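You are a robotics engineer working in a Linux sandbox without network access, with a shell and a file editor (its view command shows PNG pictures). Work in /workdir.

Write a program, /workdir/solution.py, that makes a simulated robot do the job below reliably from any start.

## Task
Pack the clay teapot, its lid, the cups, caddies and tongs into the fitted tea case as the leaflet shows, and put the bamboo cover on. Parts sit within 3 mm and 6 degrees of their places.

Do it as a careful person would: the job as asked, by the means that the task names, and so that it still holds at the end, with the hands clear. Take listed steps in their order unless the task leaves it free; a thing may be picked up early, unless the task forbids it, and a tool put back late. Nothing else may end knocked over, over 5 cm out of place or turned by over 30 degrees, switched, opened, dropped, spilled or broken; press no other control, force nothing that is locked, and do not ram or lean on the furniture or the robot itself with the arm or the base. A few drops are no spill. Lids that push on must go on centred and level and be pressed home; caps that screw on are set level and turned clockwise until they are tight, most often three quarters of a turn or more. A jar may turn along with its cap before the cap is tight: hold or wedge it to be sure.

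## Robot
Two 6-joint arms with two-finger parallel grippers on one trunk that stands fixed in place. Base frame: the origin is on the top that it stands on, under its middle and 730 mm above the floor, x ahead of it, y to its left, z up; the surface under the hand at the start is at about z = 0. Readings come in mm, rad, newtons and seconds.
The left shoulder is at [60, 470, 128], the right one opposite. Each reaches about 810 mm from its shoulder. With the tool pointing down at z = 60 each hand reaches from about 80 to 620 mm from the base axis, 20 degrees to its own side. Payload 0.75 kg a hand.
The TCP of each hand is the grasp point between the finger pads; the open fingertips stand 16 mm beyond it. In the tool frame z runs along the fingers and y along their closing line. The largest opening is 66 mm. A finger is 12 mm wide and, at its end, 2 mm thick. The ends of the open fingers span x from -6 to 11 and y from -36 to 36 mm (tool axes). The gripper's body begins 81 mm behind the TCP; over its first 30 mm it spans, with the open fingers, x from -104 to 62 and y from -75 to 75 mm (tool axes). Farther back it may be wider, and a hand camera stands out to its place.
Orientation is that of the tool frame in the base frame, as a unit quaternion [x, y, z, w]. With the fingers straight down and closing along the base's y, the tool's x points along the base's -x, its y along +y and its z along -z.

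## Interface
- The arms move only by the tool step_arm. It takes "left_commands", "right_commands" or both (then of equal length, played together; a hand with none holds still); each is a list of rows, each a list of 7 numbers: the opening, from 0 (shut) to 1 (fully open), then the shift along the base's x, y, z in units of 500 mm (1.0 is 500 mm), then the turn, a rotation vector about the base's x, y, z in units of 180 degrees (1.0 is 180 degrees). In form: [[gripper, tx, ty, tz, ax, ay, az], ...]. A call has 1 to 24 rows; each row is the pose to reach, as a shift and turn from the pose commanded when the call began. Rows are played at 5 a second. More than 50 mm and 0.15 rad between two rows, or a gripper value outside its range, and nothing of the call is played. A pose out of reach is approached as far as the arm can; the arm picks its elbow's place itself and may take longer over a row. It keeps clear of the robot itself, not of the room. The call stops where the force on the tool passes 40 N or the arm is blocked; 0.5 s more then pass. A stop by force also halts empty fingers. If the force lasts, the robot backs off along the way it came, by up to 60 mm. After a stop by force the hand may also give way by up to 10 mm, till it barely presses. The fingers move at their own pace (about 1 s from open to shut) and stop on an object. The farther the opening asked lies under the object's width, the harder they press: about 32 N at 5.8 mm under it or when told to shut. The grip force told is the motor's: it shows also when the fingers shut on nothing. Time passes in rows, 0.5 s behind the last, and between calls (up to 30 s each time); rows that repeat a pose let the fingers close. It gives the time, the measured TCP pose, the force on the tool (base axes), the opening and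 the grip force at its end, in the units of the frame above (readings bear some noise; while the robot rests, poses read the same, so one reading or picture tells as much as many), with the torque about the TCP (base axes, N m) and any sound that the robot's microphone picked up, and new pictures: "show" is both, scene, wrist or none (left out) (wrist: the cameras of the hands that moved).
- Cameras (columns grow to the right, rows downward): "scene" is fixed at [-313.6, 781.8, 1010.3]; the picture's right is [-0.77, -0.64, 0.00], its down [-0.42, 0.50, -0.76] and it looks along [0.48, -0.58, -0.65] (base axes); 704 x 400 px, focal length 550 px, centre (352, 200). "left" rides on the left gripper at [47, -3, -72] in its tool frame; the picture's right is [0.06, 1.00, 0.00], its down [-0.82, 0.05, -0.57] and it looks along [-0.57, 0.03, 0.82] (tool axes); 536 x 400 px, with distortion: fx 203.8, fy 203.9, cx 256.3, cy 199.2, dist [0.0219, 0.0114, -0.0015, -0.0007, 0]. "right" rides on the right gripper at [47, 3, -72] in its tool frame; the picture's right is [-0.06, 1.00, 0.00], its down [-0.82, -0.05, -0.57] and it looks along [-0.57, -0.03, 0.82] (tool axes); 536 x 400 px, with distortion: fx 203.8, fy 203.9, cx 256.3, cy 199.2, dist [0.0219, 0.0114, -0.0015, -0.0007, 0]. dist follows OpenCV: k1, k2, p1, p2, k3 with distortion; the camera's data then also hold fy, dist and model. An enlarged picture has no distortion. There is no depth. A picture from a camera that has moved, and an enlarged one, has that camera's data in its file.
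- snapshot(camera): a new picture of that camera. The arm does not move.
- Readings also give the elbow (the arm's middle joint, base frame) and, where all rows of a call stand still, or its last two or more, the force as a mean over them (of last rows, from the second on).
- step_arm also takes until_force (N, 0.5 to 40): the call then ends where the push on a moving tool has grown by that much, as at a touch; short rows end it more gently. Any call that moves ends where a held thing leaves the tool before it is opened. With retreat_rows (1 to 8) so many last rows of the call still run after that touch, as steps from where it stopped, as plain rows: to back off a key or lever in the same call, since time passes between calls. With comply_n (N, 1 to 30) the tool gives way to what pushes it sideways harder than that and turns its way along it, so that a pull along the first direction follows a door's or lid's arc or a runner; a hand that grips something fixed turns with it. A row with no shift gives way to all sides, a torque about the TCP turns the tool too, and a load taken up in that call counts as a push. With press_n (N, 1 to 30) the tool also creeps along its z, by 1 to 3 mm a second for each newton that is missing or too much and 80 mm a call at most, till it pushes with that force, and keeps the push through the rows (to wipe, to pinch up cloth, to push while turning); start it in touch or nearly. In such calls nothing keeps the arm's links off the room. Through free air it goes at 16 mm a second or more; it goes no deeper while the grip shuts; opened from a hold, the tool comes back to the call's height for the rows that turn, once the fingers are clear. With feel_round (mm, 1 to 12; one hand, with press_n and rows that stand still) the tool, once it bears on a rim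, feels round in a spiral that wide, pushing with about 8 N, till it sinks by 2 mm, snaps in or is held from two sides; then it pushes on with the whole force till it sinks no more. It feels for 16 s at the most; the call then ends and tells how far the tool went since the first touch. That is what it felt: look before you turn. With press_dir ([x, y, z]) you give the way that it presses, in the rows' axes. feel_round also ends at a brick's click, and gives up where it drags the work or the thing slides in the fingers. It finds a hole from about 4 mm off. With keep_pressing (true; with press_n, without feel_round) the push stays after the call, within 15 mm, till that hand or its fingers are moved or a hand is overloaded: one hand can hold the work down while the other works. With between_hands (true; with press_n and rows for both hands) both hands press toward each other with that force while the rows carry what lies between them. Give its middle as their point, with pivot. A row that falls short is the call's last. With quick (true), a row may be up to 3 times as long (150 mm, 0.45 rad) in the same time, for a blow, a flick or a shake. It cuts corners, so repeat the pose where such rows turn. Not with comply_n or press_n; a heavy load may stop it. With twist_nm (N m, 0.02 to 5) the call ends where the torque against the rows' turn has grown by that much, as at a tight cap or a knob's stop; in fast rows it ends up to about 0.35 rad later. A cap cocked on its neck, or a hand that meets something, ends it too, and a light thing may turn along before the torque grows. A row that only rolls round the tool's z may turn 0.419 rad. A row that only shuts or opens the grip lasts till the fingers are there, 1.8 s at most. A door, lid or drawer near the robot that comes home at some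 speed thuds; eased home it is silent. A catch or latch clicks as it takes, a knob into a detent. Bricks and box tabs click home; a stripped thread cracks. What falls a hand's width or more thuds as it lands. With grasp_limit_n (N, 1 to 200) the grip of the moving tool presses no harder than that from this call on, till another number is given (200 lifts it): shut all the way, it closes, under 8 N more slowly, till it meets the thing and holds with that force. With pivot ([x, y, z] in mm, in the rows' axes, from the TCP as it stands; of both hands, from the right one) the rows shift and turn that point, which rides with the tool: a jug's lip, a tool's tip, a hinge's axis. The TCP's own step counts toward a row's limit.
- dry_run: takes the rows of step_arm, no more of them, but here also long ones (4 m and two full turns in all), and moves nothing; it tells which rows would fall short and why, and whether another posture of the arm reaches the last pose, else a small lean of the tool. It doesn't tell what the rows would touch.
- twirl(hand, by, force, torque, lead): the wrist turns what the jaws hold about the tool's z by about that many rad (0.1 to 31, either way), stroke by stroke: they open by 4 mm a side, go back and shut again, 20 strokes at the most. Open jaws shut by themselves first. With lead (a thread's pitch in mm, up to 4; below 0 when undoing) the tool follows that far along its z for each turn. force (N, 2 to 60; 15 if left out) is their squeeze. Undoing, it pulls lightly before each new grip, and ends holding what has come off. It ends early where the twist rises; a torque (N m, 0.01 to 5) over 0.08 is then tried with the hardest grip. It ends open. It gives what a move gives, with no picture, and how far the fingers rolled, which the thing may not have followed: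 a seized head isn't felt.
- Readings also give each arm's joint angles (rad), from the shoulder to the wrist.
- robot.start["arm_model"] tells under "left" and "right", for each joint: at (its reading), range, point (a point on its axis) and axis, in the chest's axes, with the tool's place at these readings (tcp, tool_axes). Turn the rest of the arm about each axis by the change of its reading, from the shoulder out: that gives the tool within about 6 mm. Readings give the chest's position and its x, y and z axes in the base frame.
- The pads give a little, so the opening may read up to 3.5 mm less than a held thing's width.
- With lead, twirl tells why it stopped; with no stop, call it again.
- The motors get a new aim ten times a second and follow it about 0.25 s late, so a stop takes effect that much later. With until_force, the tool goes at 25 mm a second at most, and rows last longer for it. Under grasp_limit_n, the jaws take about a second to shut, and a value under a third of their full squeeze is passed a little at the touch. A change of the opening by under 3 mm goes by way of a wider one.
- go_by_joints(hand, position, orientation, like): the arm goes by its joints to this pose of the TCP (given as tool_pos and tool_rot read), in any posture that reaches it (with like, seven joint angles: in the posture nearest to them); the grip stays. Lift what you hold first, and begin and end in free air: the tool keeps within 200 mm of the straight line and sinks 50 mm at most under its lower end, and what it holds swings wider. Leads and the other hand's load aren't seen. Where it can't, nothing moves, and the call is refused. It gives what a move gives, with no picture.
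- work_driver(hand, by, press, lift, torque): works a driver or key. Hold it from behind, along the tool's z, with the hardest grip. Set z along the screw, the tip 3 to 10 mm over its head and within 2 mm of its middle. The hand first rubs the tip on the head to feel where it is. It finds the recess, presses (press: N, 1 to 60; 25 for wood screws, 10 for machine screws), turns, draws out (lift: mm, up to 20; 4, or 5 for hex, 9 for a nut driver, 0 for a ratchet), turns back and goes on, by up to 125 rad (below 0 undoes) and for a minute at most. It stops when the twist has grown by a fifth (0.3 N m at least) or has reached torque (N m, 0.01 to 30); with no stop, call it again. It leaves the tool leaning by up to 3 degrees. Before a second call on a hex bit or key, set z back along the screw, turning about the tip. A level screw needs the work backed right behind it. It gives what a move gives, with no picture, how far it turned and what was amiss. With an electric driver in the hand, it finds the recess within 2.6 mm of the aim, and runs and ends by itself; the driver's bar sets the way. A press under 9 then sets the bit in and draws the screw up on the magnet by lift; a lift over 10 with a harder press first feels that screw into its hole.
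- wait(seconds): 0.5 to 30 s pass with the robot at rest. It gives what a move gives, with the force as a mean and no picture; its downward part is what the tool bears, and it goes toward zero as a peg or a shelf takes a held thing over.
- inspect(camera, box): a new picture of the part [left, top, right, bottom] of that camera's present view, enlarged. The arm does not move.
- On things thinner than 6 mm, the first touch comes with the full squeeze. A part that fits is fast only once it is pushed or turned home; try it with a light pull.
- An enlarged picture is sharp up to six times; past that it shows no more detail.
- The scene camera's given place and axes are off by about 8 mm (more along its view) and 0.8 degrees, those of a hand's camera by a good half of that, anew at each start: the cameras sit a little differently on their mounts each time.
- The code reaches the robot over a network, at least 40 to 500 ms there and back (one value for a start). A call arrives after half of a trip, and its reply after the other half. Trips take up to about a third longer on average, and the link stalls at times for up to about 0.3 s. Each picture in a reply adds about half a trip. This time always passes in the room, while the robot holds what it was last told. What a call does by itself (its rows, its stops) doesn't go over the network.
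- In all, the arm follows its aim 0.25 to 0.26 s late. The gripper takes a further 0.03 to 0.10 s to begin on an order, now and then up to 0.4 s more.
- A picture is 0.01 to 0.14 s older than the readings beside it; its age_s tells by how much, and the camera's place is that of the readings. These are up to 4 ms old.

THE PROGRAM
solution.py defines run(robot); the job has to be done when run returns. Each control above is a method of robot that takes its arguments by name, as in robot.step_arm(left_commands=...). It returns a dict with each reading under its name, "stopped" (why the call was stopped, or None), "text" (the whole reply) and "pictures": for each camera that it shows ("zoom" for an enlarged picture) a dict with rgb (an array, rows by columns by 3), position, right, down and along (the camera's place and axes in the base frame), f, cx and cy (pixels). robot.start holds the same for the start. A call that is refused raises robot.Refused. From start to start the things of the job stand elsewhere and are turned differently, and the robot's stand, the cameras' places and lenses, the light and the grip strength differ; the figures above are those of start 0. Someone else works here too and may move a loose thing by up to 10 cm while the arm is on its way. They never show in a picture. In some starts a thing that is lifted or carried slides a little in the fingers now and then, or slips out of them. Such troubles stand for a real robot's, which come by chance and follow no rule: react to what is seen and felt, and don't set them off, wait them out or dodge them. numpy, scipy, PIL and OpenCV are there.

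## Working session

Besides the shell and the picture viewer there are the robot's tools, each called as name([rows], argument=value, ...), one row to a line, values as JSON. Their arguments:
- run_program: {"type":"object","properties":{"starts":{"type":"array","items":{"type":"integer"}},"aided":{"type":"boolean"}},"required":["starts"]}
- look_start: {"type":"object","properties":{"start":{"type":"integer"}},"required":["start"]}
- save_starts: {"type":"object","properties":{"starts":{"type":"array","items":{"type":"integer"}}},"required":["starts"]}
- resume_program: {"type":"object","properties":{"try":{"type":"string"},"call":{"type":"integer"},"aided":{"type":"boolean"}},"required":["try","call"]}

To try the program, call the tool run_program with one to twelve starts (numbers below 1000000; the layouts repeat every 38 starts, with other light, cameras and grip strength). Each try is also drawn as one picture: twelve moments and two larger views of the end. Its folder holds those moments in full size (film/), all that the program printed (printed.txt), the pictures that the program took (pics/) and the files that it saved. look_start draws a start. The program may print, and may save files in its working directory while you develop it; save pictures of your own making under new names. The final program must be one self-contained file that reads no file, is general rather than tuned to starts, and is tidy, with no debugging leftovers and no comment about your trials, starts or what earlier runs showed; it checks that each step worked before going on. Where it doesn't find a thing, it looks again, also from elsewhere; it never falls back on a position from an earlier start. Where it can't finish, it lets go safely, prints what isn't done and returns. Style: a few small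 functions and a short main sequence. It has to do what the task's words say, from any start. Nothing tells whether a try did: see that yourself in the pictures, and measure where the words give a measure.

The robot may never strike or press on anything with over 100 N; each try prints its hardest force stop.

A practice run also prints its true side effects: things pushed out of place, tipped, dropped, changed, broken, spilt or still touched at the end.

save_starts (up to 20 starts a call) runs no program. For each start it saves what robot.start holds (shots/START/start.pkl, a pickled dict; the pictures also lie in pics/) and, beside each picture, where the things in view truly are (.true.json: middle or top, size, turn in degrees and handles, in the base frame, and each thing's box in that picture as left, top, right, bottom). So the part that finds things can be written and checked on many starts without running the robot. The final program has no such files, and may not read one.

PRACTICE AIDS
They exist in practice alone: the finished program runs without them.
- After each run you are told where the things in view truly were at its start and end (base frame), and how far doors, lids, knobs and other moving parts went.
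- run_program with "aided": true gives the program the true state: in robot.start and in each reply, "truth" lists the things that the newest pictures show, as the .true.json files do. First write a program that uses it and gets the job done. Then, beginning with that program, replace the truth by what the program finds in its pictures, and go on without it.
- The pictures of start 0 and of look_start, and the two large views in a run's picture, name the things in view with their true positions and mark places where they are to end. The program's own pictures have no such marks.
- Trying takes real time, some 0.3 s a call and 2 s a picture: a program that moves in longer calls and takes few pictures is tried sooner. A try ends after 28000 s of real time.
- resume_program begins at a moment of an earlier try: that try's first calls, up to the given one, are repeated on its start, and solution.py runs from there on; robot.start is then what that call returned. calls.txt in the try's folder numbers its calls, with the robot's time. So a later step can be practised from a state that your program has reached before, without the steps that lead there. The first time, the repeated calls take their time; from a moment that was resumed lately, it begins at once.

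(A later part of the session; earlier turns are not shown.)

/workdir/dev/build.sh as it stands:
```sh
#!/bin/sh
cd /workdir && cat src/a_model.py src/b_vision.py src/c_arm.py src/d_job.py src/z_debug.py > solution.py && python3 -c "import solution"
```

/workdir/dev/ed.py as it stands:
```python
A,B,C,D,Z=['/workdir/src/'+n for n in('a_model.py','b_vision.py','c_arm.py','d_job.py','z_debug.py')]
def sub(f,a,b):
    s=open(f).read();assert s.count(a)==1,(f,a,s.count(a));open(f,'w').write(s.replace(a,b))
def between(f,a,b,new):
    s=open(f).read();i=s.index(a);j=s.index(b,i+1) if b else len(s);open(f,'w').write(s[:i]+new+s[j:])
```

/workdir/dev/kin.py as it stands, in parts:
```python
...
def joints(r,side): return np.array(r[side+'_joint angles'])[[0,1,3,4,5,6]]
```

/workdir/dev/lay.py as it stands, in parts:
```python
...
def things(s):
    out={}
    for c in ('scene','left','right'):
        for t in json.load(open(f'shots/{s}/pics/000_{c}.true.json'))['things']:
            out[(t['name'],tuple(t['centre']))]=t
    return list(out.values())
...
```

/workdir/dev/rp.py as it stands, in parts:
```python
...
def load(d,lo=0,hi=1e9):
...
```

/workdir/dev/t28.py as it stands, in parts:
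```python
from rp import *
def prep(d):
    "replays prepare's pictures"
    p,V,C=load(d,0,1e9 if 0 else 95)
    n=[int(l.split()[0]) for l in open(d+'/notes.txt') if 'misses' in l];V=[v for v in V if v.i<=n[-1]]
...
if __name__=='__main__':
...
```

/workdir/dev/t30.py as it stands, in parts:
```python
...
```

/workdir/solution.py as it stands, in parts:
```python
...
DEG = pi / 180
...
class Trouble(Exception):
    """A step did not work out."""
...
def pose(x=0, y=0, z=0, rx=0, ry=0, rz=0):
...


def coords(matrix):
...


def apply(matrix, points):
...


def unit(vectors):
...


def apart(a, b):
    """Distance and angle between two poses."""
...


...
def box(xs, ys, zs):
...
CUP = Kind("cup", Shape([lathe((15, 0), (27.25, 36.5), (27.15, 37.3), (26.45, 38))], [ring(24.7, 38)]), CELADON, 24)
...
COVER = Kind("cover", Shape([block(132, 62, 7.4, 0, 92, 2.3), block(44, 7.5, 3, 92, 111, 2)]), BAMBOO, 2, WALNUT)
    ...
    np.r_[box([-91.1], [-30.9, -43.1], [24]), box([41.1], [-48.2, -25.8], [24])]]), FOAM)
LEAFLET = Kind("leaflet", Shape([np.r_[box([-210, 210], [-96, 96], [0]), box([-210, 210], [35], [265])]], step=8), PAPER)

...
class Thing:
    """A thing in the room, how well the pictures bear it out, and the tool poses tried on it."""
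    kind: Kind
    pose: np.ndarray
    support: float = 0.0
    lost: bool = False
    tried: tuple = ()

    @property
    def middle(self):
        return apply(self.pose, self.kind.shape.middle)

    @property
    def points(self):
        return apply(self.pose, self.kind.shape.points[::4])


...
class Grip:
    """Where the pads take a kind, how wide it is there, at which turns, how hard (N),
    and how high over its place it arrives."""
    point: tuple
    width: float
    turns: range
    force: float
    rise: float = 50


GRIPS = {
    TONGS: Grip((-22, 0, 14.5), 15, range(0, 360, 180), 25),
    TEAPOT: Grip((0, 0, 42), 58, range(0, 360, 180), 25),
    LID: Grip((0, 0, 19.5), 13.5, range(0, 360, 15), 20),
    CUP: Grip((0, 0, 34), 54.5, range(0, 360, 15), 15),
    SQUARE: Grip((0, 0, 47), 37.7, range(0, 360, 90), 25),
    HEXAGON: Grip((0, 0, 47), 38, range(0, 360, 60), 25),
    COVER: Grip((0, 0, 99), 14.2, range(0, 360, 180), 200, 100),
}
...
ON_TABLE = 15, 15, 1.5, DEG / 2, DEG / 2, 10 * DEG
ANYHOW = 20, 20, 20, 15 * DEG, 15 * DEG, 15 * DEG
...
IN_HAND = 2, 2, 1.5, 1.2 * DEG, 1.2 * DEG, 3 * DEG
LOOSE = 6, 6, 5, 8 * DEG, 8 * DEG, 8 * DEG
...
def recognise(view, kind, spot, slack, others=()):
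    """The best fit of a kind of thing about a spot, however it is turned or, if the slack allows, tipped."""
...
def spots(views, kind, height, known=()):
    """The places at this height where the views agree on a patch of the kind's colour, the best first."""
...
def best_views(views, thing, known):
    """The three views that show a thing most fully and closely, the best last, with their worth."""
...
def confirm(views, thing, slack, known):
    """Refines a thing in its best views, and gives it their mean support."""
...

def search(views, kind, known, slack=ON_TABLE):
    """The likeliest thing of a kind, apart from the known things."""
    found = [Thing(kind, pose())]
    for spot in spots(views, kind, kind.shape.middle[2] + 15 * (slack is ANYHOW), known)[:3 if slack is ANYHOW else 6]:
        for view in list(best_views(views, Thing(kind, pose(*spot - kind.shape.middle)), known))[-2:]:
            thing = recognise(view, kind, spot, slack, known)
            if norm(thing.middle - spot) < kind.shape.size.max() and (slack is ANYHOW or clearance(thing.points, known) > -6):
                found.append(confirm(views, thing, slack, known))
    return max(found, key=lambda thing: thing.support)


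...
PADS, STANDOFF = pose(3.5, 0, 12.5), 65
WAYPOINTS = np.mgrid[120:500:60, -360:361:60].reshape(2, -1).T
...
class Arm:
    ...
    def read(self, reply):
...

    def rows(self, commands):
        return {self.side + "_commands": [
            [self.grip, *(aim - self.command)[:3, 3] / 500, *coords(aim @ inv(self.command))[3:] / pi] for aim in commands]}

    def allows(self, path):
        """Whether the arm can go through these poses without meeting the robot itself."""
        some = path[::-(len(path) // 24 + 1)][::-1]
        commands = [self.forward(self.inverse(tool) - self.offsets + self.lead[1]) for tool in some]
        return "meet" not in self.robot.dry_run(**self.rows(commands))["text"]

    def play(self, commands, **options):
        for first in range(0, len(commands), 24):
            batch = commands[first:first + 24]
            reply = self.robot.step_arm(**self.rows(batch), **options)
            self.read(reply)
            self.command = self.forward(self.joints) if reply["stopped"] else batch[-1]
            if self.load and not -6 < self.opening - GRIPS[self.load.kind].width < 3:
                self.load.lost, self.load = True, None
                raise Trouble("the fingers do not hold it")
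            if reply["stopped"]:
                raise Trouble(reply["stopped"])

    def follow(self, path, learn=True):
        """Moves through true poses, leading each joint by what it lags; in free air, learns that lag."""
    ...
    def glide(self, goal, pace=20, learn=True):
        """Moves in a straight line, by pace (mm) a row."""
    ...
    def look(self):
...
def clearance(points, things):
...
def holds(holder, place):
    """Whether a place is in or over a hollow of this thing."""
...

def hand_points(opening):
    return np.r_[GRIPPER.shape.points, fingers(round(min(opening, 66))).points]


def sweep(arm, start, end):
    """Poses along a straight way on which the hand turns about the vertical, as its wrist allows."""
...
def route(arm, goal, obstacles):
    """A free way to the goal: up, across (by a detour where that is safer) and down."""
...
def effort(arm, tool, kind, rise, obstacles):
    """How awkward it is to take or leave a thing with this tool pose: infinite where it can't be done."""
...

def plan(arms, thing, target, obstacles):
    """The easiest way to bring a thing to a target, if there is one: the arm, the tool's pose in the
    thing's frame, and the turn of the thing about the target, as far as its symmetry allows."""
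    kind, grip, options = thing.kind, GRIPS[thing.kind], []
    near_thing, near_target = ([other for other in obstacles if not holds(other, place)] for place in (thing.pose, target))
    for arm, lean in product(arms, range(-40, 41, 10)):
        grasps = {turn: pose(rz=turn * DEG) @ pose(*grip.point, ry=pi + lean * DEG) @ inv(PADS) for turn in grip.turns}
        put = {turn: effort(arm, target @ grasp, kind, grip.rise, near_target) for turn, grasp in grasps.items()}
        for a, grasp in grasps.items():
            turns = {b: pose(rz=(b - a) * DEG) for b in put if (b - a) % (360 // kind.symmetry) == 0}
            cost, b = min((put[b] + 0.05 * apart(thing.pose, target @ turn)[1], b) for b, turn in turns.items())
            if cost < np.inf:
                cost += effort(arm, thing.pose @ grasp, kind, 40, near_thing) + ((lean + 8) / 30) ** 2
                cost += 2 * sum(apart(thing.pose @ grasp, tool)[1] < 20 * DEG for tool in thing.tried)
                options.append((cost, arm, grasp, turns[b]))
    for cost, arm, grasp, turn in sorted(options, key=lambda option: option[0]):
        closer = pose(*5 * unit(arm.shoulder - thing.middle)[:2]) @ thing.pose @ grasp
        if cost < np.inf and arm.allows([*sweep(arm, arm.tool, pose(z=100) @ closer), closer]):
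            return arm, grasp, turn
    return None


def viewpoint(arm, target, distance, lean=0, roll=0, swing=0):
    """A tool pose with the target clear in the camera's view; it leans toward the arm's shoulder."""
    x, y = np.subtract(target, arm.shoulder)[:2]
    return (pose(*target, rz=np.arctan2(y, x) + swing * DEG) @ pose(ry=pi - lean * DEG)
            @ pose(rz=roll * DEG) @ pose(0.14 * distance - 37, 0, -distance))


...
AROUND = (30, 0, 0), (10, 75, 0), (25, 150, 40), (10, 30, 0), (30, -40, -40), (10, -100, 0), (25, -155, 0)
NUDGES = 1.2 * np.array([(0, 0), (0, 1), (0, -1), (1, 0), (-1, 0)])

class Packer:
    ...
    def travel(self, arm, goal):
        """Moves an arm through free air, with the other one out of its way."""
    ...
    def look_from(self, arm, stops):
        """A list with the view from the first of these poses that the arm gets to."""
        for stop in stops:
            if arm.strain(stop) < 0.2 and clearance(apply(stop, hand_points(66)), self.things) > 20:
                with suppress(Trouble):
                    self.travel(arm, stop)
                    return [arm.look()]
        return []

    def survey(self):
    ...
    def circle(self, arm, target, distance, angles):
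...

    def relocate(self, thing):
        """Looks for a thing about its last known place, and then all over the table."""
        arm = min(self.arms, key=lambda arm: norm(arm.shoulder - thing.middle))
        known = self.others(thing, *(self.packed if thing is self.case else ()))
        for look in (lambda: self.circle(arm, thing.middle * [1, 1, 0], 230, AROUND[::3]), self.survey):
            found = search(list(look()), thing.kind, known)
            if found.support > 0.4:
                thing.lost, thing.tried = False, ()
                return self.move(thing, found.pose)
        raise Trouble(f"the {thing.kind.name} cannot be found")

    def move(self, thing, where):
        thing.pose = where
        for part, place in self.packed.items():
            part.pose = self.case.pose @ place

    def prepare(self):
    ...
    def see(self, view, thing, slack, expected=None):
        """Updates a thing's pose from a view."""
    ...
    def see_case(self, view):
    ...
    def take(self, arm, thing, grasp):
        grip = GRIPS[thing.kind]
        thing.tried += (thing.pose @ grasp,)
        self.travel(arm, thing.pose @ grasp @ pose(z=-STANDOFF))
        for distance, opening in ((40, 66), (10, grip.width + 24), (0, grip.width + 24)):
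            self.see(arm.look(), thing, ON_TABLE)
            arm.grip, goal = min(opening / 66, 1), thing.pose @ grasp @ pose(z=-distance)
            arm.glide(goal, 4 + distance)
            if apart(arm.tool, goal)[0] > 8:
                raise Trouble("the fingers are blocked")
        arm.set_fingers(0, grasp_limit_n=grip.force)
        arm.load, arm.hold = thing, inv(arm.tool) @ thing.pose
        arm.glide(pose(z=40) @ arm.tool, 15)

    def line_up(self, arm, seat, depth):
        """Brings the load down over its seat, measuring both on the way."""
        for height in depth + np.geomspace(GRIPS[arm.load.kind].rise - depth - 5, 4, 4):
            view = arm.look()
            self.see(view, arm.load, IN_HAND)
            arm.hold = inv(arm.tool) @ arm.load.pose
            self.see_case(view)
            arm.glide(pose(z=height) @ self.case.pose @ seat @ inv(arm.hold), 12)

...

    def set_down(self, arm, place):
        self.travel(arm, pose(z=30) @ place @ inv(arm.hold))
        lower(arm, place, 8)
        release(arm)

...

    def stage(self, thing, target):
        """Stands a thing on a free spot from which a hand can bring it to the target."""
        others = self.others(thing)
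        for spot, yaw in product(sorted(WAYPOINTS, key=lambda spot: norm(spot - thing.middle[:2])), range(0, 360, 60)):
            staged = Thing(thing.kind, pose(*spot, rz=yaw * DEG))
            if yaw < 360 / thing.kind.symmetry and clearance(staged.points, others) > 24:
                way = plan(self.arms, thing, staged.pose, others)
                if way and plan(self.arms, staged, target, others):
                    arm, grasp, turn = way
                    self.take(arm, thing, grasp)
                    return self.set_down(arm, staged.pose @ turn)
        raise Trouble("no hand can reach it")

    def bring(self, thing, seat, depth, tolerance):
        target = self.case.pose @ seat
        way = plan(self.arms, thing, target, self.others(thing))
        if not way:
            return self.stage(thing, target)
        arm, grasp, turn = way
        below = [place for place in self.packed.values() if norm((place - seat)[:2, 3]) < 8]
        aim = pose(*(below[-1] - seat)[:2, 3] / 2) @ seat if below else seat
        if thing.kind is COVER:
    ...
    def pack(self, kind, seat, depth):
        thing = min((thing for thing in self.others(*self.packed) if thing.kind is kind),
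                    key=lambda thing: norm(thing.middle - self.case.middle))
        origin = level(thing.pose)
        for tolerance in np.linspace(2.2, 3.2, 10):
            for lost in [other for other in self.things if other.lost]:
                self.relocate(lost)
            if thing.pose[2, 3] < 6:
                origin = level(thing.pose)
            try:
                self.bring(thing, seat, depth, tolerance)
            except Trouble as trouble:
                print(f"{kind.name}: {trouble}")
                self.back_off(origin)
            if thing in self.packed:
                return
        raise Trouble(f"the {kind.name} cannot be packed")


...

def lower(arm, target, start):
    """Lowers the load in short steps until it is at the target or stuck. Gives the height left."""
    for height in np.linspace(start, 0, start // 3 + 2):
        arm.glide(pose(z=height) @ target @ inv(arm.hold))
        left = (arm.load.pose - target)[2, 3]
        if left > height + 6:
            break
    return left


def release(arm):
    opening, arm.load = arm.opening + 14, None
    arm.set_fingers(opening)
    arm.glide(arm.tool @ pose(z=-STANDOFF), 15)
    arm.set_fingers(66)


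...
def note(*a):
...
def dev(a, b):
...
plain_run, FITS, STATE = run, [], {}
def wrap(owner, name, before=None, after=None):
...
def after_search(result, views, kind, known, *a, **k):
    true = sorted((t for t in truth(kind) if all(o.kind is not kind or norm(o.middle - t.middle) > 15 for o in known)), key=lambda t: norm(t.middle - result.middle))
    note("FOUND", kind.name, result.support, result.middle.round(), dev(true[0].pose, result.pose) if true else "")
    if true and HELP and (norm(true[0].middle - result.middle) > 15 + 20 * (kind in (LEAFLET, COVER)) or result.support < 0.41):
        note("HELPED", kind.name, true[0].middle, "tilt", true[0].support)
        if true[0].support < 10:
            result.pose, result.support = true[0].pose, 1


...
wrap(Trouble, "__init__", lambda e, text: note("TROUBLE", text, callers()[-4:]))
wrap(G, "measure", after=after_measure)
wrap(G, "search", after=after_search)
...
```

```bash
cd /workdir; python3 - <<'E'
import sys;sys.path.insert(0,'dev')
from ed import *
sub(A,'box([-210, 210], [-96, 96], [0]), box([-210, 210], [35], [265])','box([-210, 210], [-96, -93], [0]), box([-210, 210], [45, 48], [265])')
sub(A,'''    and how high over its place it arrives."""''','''    how far the hand may lean so that its camera still sees a side, and how high over its place it arrives."""''')
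sub(A,'''    rise: float = 50
''','''    lean: int = 40
    rise: float = 50
''')
sub(A,'range(0, 360, 180), 200, 100)','range(0, 360, 180), 200, rise=100)')
sub(A,'range(0, 360, 90), 25)','range(0, 360, 90), 25, lean=-10)')
sub(A,'range(0, 360, 60), 25)','range(0, 360, 60), 25, lean=-10)')
sub(A,'15, range(0, 360, 180), 25)','15, range(0, 360, 180), 10)')
sub(A,'''    @property
    def points''','''    @property
    def stands(self):
        """Whether it is upright on the table."""
        return self.pose[2, 2] > 0.995 and self.pose[2, 3] < 6

    @property
    def points''')
between(C,'def plan','def viewpoint','''def ways(arm, thing, target, obstacles, lean, cant):
    """For each turn of the fingers on a thing: the cost of bringing it to the target, the arm, the tool's
    pose in the thing's frame, and the best turn about the target that the thing's symmetry allows."""
    kind, grip = thing.kind, GRIPS[thing.kind]
    near_thing, near_target = ([other for other in obstacles if not holds(other, place)] for place in (thing.pose, target))
    grasps = {turn: pose(rz=turn * DEG) @ pose(*grip.point, ry=pi + lean * DEG) @ inv(PADS) for turn in grip.turns}
    put = {turn: effort(arm, target @ grasp, kind, grip.rise, near_target) for turn, grasp in grasps.items()}
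    for a, grasp in grasps.items():
        turns = {b: pose(rz=(b - a) * DEG) for b in put if (b - a) % (360 // kind.symmetry) == 0}
        cost, b = min((put[b] + 0.05 * apart(thing.pose, target @ turn)[1], b) for b, turn in turns.items())
        if cost < np.inf:
            tool = thing.pose @ grasp @ canted(cant * DEG)
            cost += ((lean + 8) / 30) ** 2 + 2 * sum(apart(tool, before)[1] < 20 * DEG for before in thing.tried)
            yield cost + effort(arm, tool, kind, 40, near_thing), arm, inv(thing.pose) @ tool, turns[b]


def plan(arms, thing, target, obstacles, leans):
    """The easiest of the ways to bring a thing to a target, if there is any."""
    for cants in [0], [-8, 8], [-16, 16]:
        options = [way for arm, *angles in product(arms, leans, cants) for way in ways(arm, thing, target, obstacles, *angles)]
        for cost, arm, grasp, turn in sorted(options, key=lambda way: way[0]):
            closer = pose(*5 * unit(arm.shoulder - thing.middle)[:2]) @ thing.pose @ grasp
            if cost < np.inf and arm.allows([*sweep(arm, arm.tool, pose(z=100) @ closer), closer]):
                return arm, grasp, turn
    return None


''')
sub(C,'''def hand_points''','''def canted(angle):
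    """A sideways tilt of the tool about its pads."""
    return PADS @ pose(rx=angle) @ inv(PADS)


def hand_points''')
between(C,'    def rows','    def allows','''    def rows(self, commands):
        rows, last = [], 0
        for aim in commands:
            turn = coords(aim @ inv(self.command))[3:] / pi
            last = turn if norm(turn - last) < 1 else turn - 2 * unit(turn)
            rows.append([self.grip, *(aim - self.command)[:3, 3] / 500, *last])
        return {self.side + "_commands": rows}

''')
sub(C,'''range(0, len(commands), 24):
            batch = commands[first:first + 24]''','''range(0, len(commands), 20):
            batch = commands[first:first + 20]''')
between(D,'    def relocate','    def move','''    def relocate(self, thing):
        """Looks closely for a thing where it last was, and then at the likeliest places on the table."""
        known, near, views = self.others(thing, *(self.packed if thing is self.case else ())), [thing], []
        slacks = (ON_TABLE, ANYHOW) if thing.kind in GRIPS else (ON_TABLE,)
        for _ in range(4):
            arm = min(self.arms, key=lambda arm: norm(arm.shoulder - near[-1].middle))
            close = list(self.circle(arm, near[-1].middle * [1, 1, 0], 230, GLANCES))
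            found = search(close, thing.kind, known, slacks)
            if found.support > 0.45:
                thing.lost, thing.tried = False, ()
                return self.move(thing, found.pose)
            views = (views or self.survey()) + close
            near.append(search(views, thing.kind, known + near[1:], slacks))
        raise Trouble(f"the {thing.kind.name} cannot be found")

''')
between(B,'def search',None,'''def search(views, kind, known, slacks=(ON_TABLE,)):
    """The likeliest thing of a kind, apart from the known things."""
    found = [Thing(kind, pose())]
    for slack in slacks:
        for spot in spots(views, kind, kind.shape.middle[2] + 15 * (slack is ANYHOW), known)[:3 if slack is ANYHOW else 6]:
            for view in list(best_views(views, Thing(kind, pose(*spot - kind.shape.middle)), known))[-2:]:
                thing = recognise(view, kind, spot, slack, known)
                if norm(thing.middle - spot) < kind.shape.size.max():
                    found.append(confirm(views, thing, slack, known))
    return max(found, key=lambda thing: thing.support + 0.1 * thing.stands + 0.05 * min(clearance(thing.points, known) + 3, 0) * thing.stands)
''')
sub(D,'NUDGES = 1.2 *','GLANCES = (20, 0, -45), (0, 0, 0), (20, 0, 45)\nNUDGES = 3 *')
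sub(D,'''            self.see(arm.look(), thing, ON_TABLE)
''','''            self.see(arm.look(), thing, ON_TABLE if thing.stands else LOOSE)
''')
sub(D,'''        arm.load, arm.hold = thing, inv(arm.tool) @ thing.pose
''','''        arm.load, arm.hold = thing, canted(np.arcsin(grasp[2, 1])) @ inv(arm.tool) @ thing.pose
''')
between(D,'    def line_up','    def set_down','''    def see_load(self, arm):
        view = arm.look()
        self.see(view, arm.load, IN_HAND)
        arm.hold = inv(arm.tool) @ arm.load.pose
        self.see_case(view)

    def insert(self, arm, seat, depth):
        """Brings the load down over its seat by sight, and lets go once it is seen to be in."""
        rise = GRIPS[arm.load.kind].rise
        self.travel(arm, pose(z=rise) @ self.case.pose @ seat @ inv(arm.hold))
        for nudge in NUDGES * (arm.load.kind is COVER):
            aim = pose(*nudge) @ seat
            for height in depth + np.geomspace(rise - depth - 5, 4, 4):
                self.see_load(arm)
                arm.glide(pose(z=height) @ self.case.pose @ aim @ inv(arm.hold), 12)
            lower(arm, self.case.pose @ aim, depth)
            self.see_load(arm)
            if sits(arm.load, self.case.pose @ seat, 6, depth / 2):
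                return release(arm)
            arm.glide(pose(z=25) @ arm.tool)
        raise Trouble("it does not go in")

    def check(self, view, thing, seat, play):
        self.see_case(view)
        self.see(view, thing, IN_HAND, self.case.pose @ seat)
        if not sits(thing, self.case.pose @ seat, play if thing.kind is CUP else 4.5, 3.3):
            thing.lost = not sits(thing, self.case.pose @ seat, 4.5, 3.3)
            raise Trouble("it does not sit right")
        self.packed[thing] = inv(self.case.pose) @ thing.pose

''')
sub(D,'''        lower(arm, place, 8)
''','''        with suppress(Trouble):
            self.see_load(arm)
        lower(arm, place, 14)
''')
between(D,'    def stage','        arm, grasp, turn = way\n        below','''    def stage(self, thing, target):
        """Stands a thing on a free spot from which a hand can bring it to the target."""
        others = self.others(thing)
        places = [Thing(thing.kind, pose(*spot, rz=yaw * DEG))
                  for spot in sorted(WAYPOINTS, key=lambda spot: norm(spot - thing.middle[:2]))
                  for yaw in range(0, 360 // thing.kind.symmetry, 45)]
        for staged in [place for place in places if clearance(place.points, others) > 24][:60]:
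            way = plan(self.arms, thing, staged.pose, others, range(-60, 61, 15))
            if way and plan(self.arms, staged, target, others, GRIPS[thing.kind].leans):
                arm, grasp, turn = way
                self.take(arm, thing, grasp)
                return self.set_down(arm, staged.pose @ turn)
        thing.lost = True
        raise Trouble("no hand can reach it")

    def bring(self, thing, seat, depth, tolerance):
        target = self.case.pose @ seat
        way = plan(self.arms, thing, target, self.others(thing), GRIPS[thing.kind].leans)
        if not way:
            return self.stage(thing, target)
''')
sub(A,'    lean: int = 40\n','    leans: range = range(-40, 41, 10)\n')
s=open(A).read().replace('lean=-10)','leans=range(-40, 0, 10))');open(A,'w').write(s)
sub(D,'if thing.pose[2, 3] < 6:','if thing.stands:')
between(D,'def lower','def release','''def sits(thing, target, play, height):
    """Whether a thing is straight in its place, within this play to the sides and upward."""
    off, axis = inv(target) @ thing.pose, thing.kind.shape.middle * [[1, 1, 1], [1, 1, 2]]
    shifts, turn = apply(off, axis) - axis, coords(off)[3:5 if thing.kind.symmetry > 6 else 6]
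    return norm(shifts[:, :2], axis=1).min() < play and -5 < shifts[0, 2] < height and norm(turn) < 5.5 * DEG


def lower(arm, target, start):
    """Lowers the load in short steps until it is at the target or stuck."""
    for height in np.linspace(start, 0, start // 3 + 2):
        arm.glide(pose(z=height) @ target @ inv(arm.hold))
        if (arm.load.pose - target)[2, 3] > height + 6:
            break


''')
sub(Z,'''wrap(G, "measure"''','''def sabotage(p, arm, seat, depth):
    rng = STATE.setdefault("rng", np.random.default_rng(int(abs(arm.joints[0]) * 1e6)))
    if not DROP or arm.load in STATE.setdefault("dropped", []) or rng.random() > DROP:
        return
    STATE["dropped"].append(arm.load)
    goal = pose(z=GRIPS[arm.load.kind].rise) @ p.case.pose @ seat @ inv(arm.hold)
    path = route(arm, goal, p.others(arm.load))
    k = int(rng.integers(1, len(path)))
    load, arm.load = arm.load, None
    plain, n = arm.rows, [0]
    def rows(commands):
        r = plain(commands)
        for row in r[arm.side + "_commands"]:
            n[0] += 1
            if n[0] > k:
                row[0] = min(1, (GRIPS[load.kind].width + 8) / 66)
        return r
    arm.rows = rows
    note("SABOTAGE", load.kind.name, k, len(path))
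    try:
        arm.follow(path[:k + 4], learn=False)
    finally:
        del arm.rows
        load.pose, load.lost = arm.tool @ arm.hold, True
    raise Trouble("sabotage")


DROP = 0
wrap(Packer, "insert", sabotage)
wrap(G, "measure"''')
sub(Z,'''dev(true[0].pose, result.pose) if true else "")''','''"tilt", int(np.arccos(min(1, result.pose[2, 2])) / DEG), *(("TRUE", true[0].centre, true[0].support) if true else ()))''')
E
dev/build.sh; python3 - <<'E'
from solution import *
g=pose(rz=1)@pose(0,0,20,ry=pi-.2)@inv(PADS);c=g@canted(.25);print(dev(inv(g),canted(np.arcsin(c[2,1]))@inv(c)))
E
cd dev; OMP_NUM_THREADS=1 timeout 570 python3 t30.py ../runs/012*
```

```text
(-8.1 4.6 2.3 | 15.0 23.4 5.6)
t45 94/25 90/6  73/4  81/1  58/2  57/2  56/5  53/3  81/2  73/3  60/3  | 3 10 18 16 31 91
t42 85/18 93/3  70/2  87/1  70/1  64/1  56/2  53/2  97/3  59/1  62/4  | 9 5 10 29 21 91
t50 97/19 91/3  75/2  83/1  86/1  85/1  76/3  72/3  92/5  62/1  84/1  | 11 15 25 23 22 88
t49 91/22 91/1  69/2  85/1  83/1  75/0  74/0  62/2  90/2  61/1  81/2  | 9 13 33 36 21 89
t53 87/19 94/2  76/3  84/2  69/1  68/1  64/2  63/4  94/2  51/1  65/0  | 9 7 34 8 18 82
t51 90/18 86/3  66/2  84/1  88/0  85/1  75/1  67/1  89/1  74/3  63/2  | 9 12 20 45 20 84
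t55 88/21 94/4  75/2  89/2  74/1  64/2  63/1  54/2  78/1  57/2  77/2  | 7 8 14 16 30 74
t61 79/17 89/4  77/2  84/1  82/0  68/4  67/1  64/1  90/3  69/3  73/1  | 8 11 32 17 12 77
t64 90/21 87/2  78/2  86/1  71/1  71/1  70/2  63/1  87/4  63/1  74/2  | 9 7 17 35 30 63
t65 82/22 92/4  67/2  84/1  61/3  60/3  58/1  55/3  77/2  74/4  58/1  | 11 17 20 57 23 64
t70 90/22 94/6  67/1  86/1  79/2  66/1  56/1  55/1  86/1  63/2  69/2  | 13 19 17 14 31 59
t72 88/22 90/2  72/1  87/2  80/2  78/5  78/3  77/4  95/3  80/3  70/2  | 6 13 32 9 17 56
```

```bash
cd /workdir; ls; wc -l src/*; cat dev/build.sh; cat src/a_model.py
```

```text
dev
old
pics
runs
shots
solution.py
src
start0
  255 src/a_model.py
  205 src/b_vision.py
  270 src/c_arm.py
  272 src/d_job.py
  162 src/z_debug.py
 1164 total
#!/bin/sh
cd /workdir && cat src/a_model.py src/b_vision.py src/c_arm.py src/d_job.py src/z_debug.py > solution.py && python3 -c "import solution"
"""Packs the tea set into its fitted case and puts the bamboo cover on.

The hand cameras find each thing by fitting its outline to the pictures. Views
of the case calibrate both arms. Every part is measured again in the fingers,
steered over its place by sight, lowered until it rests, and checked afterwards.
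Lengths are in mm, angles in rad, and poses are 4 x 4 matrices.
"""
from contextlib import suppress
from dataclasses import dataclass
from functools import lru_cache
from itertools import compress, product

import cv2
import numpy as np
from numpy import pi
from numpy.linalg import inv, norm
from scipy.optimize import least_squares
from scipy.spatial import ConvexHull
from scipy.spatial.transform import Rotation

DEG = pi / 180
UP = np.array([0.0, 0.0, 1.0])


class Trouble(Exception):
    """A step did not work out."""


# ---------------------------------------------------------------- geometry

def pose(x=0, y=0, z=0, rx=0, ry=0, rz=0):
    matrix = np.eye(4)
    matrix[:3, :3] = cv2.Rodrigues(np.array([rx, ry, rz], float))[0]
    matrix[:3, 3] = x, y, z
    return matrix


def coords(matrix):
    return np.r_[matrix[:3, 3], Rotation.from_matrix(matrix[:3, :3]).as_rotvec()]


def apply(matrix, points):
    return points @ matrix[:3, :3].T + matrix[:3, 3]


def unit(vectors):
    return vectors / np.maximum(norm(vectors, axis=-1, keepdims=True), 1e-9)


def apart(a, b):
    """Distance and angle between two poses."""
    step = coords(inv(a) @ b)
    return norm(step[:3]), norm(step[3:])


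def level(matrix):
    """The nearest pose that stands upright on the table."""
    return pose(*matrix[:2, 3], rz=np.arctan2(matrix[1, 0], matrix[0, 0]))


def ring(radius, z, x=0, y=0, count=40, start=0, end=None):
    angles = np.linspace(start, 2 * pi if end is None else end, count, end is not None)
    return np.c_[x + radius * np.cos(angles), y + radius * np.sin(angles), np.full(count, z)]


def rounded(half_x, half_y, radius, z, x=0, y=0):
    corners = enumerate([(1, 1), (-1, 1), (-1, -1), (1, -1)])
    return np.vstack([ring(radius, z, x + i * (half_x - radius), y + j * (half_y - radius),
                           4, k * pi / 2, (k + 1) * pi / 2) for k, (i, j) in corners])


def box(xs, ys, zs):
    return np.array(list(product(xs, ys, zs)), float)


def lathe(*profile, count=40):
    return np.vstack([ring(radius, z, count=count) for radius, z in profile])


def block(half_x, half_y, radius, bottom, top, bevel=0):
    levels = [(0, bottom), (0, top - bevel), (bevel, top)]
    return np.vstack([rounded(half_x - cut, half_y - cut, radius - cut, z) for cut, z in levels])


def tube(radius, *path):
    """Convex pieces of a tube along (x, z) points."""
    centres = np.array([(x, 0, z) for x, z in path], float)
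    circle = ring(radius, 0, count=12)
    rings = [centre + circle[:, :1] * np.cross([0, 1, 0], along) + circle * [0, 1, 0]
             for centre, along in zip(centres, unit(np.gradient(centres, axis=0)))]
    return [np.r_[a, b] for a, b in zip(rings, rings[1:])]


class Shape:
    """Convex solids, the loops round hollows and prints in their faces, and points along all edges."""

    def __init__(self, solids, loops=(), step=3):
        self.planes, edges = [], []
        for corners in solids:
            hull = ConvexHull(corners)
            faces = hull.equations[:, :3]
            self.planes.append(np.unique(hull.equations.round(4), axis=0))
            edges += [(*corners[np.delete(hull.simplices[i], k)], faces[i], faces[j], faces[j])
                      for (i, k), j in np.ndenumerate(hull.neighbors)
                      if (faces[i, 2], i) > (faces[j, 2], j) and faces[i] @ faces[j] < 0.9999]
        for loop in loops:
            before = np.roll(loop, 1, 0)
            face = unit(np.cross(before, loop).sum(0))
            edges += [(a, b, face, unit(np.cross(face, b - a)), face) for a, b in zip(before, loop)]
        samples = []
        for a, b, *faces in edges:
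            count = round(norm(b - a) / step + 0.25)
            samples += [(a + (b - a) * (i + 0.5) / count, unit(b - a), *faces) for i in range(count)]
        self.points, self.along, *self.faces = np.array(samples).transpose(1, 0, 2)
        self.size = np.ptp(self.points, axis=0)
        self.middle = self.points.min(0) + self.size / 2

    def gap(self, points):
        """How far points lie outside the shape, at least."""
        return np.min([(points @ p[:, :3].T + p[:, 3]).max(1) for p in self.planes], axis=0)

    def hides(self, points, eye, margin):
        hidden = np.zeros(len(points), bool)
        close = norm(np.cross(unit(points - eye), self.middle - eye), axis=1) < norm(self.size) / 2 + 2
        for planes in self.planes if close.any() else ():
            near, far = (p @ planes[:, :3].T + planes[:, 3] - margin for p in (points[close], eye))
            cut = near / (near - far + 1e-9)
            hidden[close] |= np.where(far < near, cut, 0).max(1, initial=0) < np.where(far > near, cut, 1).min(1, initial=1)
        return hidden

    def outline(self, eye):
        """The edge points that show from the eye, and their directions away from the surface."""
        sight = unit(eye - self.points)
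        first, second, _ = self.faces
        one, two, beyond = ((sight * face).sum(1) for face in self.faces)
        creases = (np.minimum(one, beyond) > 0.12) & ((first * second).sum(1) < 0.4)
        shown = np.flatnonzero((one * beyond < 0) | creases)
        shown = shown[~self.hides(self.points[shown], eye, -0.15)]
        outward = unit((np.sign(one) * (one * second.T - two * first.T)).T)
        return self.points[shown], self.along[shown], outward[shown]


# ---------------------------------------------------------------- the things

# A material's colours lie along a line in the plane of log(red / green), log(blue / green).
FOAM = (0.75, -0.08), (1.15, -0.25), 0.13
CLAY = (0.29, -0.15), (0.62, -0.38), 0.09
BAMBOO = (0.18, -0.4), (0.27, -0.8), 0.11
WALNUT = (0.42, -0.96), (0.62, -0.6), 0.2
YELLOW = (0.13, -0.25), (0.29, -1.8), 0.12
BLUE = (-0.2, 0.2), (-0.55, 0.2), 0.14
CELADON = (-0.1, -0.14), (-0.25, -0.34), 0.06
PAPER = (0.02, -0.07), (0.07, -0.14), 0.08
CLOTH = (-0.17, 0.0), (-0.27, -0.04), 0.09


@dataclass(eq=False)
class Kind:
    """A shape with its main colour, how often it repeats in a turn, and any second colour."""
    name: str
    shape: Shape
    colour: tuple = ()
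    symmetry: int = 1
    trim: tuple = ()


TONG = np.r_[box([-41], [2.95, 5.95], [0, 18]), box([65], [7, 10], [0, 18])]
TONGS = Kind("tongs", Shape([TONG, TONG * [1, -1, 1], np.r_[
    box([-65], [-5, 5], [0, 18]), box([-41], [-5.95, 5.95], [0, 18])]]), BAMBOO)
TEAPOT = Kind("teapot", Shape([
    lathe((27.5, 0), (28.9, 2), (28.9, 48.5), (25.4, 59), (24.4, 60)),
    *tube(4.15, (-28, 10), (-40, 10), (-45.7, 12.3), (-48, 18), (-48, 38.3), (-45.7, 44), (-40, 46.3), (-27, 46.3)),
    *tube(4.8, (27, 29.8), (40, 37.5), (48, 54.3))], [ring(20.85, 60)]), CLAY)
LID = Kind("lid", Shape([lathe((24, 7.7), (24.5, 8.3), (24.5, 8.9), (23.5, 9.9), (10, 13.5)),
                         lathe((6.2, 13.5), (7.05, 25.3), (6.3, 26), count=16), lathe((19.5, 0), (19.5, 7.7))]), CLAY, 24)
CUP = Kind("cup", Shape([lathe((15, 0), (27.25, 36.5), (27.15, 37.3), (26.45, 38))], [ring(24.7, 38)]), CELADON, 24)
LEAF = np.c_[[18.8] * 12, [0, -2.1, -2.3, -5.8, -9.8, -6.6, -2, 2, 7, 11.1, 6.5, 2.7],
             [40.5, 35, 28.7, 31.2, 32.4, 26, 24.3, 24.3, 26.3, 35, 33.5, 30.2]]
SQUARE = Kind("square caddy", Shape([block(18.85, 18.85, 2.9, 0, 62, 1.3)],
                                    [apply(pose(rz=k * pi / 2), LEAF) for k in range(4)]), BLUE, 4)
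HEXAGON = Kind("six-sided caddy", Shape([lathe((21.95, 0), (21.9, 61.9), count=6)]), YELLOW, 6)
COVER = Kind("cover", Shape([block(132, 62, 7.4, 0, 92, 2.3), block(44, 7.5, 3, 92, 111, 2)]), BAMBOO, 2, WALNUT)
CASE = Kind("case", Shape([block(125.75, 55.75, 5.3, 10, 24)], [
    np.r_[ring(30.1, 24, -60, 17, 48, -169 * DEG, 169 * DEG), box([-116], [22.7, 11.3], [24])],
    ring(20.75, 24, 25, 17), rounded(20.1, 20.1, 2, 24, 94, 27), ring(23.25, 24, 94, -27, 6),
    np.r_[box([-91.1], [-30.9, -43.1], [24]), box([41.1], [-48.2, -25.8], [24])]]), FOAM)
LEAFLET = Kind("leaflet", Shape([np.r_[box([-210, 210], [-96, -93], [0]), box([-210, 210], [45, 48], [265])]], step=8), PAPER)

FINGER = [np.r_[box(inner_x, [inner_y], [z]), box(outer_x, [outer_y], [z])]
          for z, inner_x, inner_y, outer_x, outer_y in [
              (16, (-1, 10.5), 0, (-1, 10.5), 2), (-15, (-8.7, 17.4), 2, (-5, 14), 20),
              (-35, (-15, 23), 4, (-10, 18), 33), (-70, (-24, 26), 6, (-24, 26), 42)]]


@lru_cache(None)
def fingers(opening):
    return Shape([(np.r_[a, b] + [0, opening / 2, 0]) * [1, side, 1]
                  for a, b in zip(FINGER, FINGER[1:]) for side in (1, -1)], step=8)


@dataclass(eq=False)
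class Thing:
    """A thing in the room, how well the pictures bear it out, and the tool poses tried on it."""
    kind: Kind
    pose: np.ndarray
    support: float = 0.0
    lost: bool = False
    tried: tuple = ()

    @property
    def middle(self):
        return apply(self.pose, self.kind.shape.middle)

    @property
    def stands(self):
        """Whether it is upright on the table."""
        return self.pose[2, 2] > 0.995 and self.pose[2, 3] < 6

    @property
    def points(self):
        return apply(self.pose, self.kind.shape.points[::4])


@dataclass
class Grip:
    """Where the pads take a kind, how wide it is there, at which turns, how hard (N),
    how far the hand may lean so that its camera still sees a side, and how high over its place it arrives."""
    point: tuple
    width: float
    turns: range
    force: float
    leans: range = range(-40, 41, 10)
    rise: float = 50


GRIPS = {
    TONGS: Grip((-22, 0, 14.5), 15, range(0, 360, 180), 10),
    TEAPOT: Grip((0, 0, 42), 58, range(0, 360, 180), 25),
    LID: Grip((0, 0, 19.5), 13.5, range(0, 360, 15), 20),
    CUP: Grip((0, 0, 34), 54.5, range(0, 360, 15), 15),
    SQUARE: Grip((0, 0, 47), 37.7, range(0, 360, 90), 25, leans=range(-40, 0, 10)),
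    HEXAGON: Grip((0, 0, 47), 38, range(0, 360, 60), 25, leans=range(-40, 0, 10)),
    COVER: Grip((0, 0, 99), 14.2, range(0, 360, 180), 200, rise=100),
}

# In the leaflet's order: each part, its place in the case's frame, and how deep it sinks in there.
PACKING = [
    (TONGS, pose(-25, -37, 16), 8),
    (TEAPOT, pose(-60, 17, 10), 14),
    (LID, pose(-60, 17, 63), 8),
    *[(CUP, pose(25, 17, z), 14) for z in (10, 22, 34, 46)],
    (SQUARE, pose(94, 27, 10), 14),
    (HEXAGON, pose(94, -27, 10), 14),
    (COVER, pose(0, 0, 10), 14),
]
```

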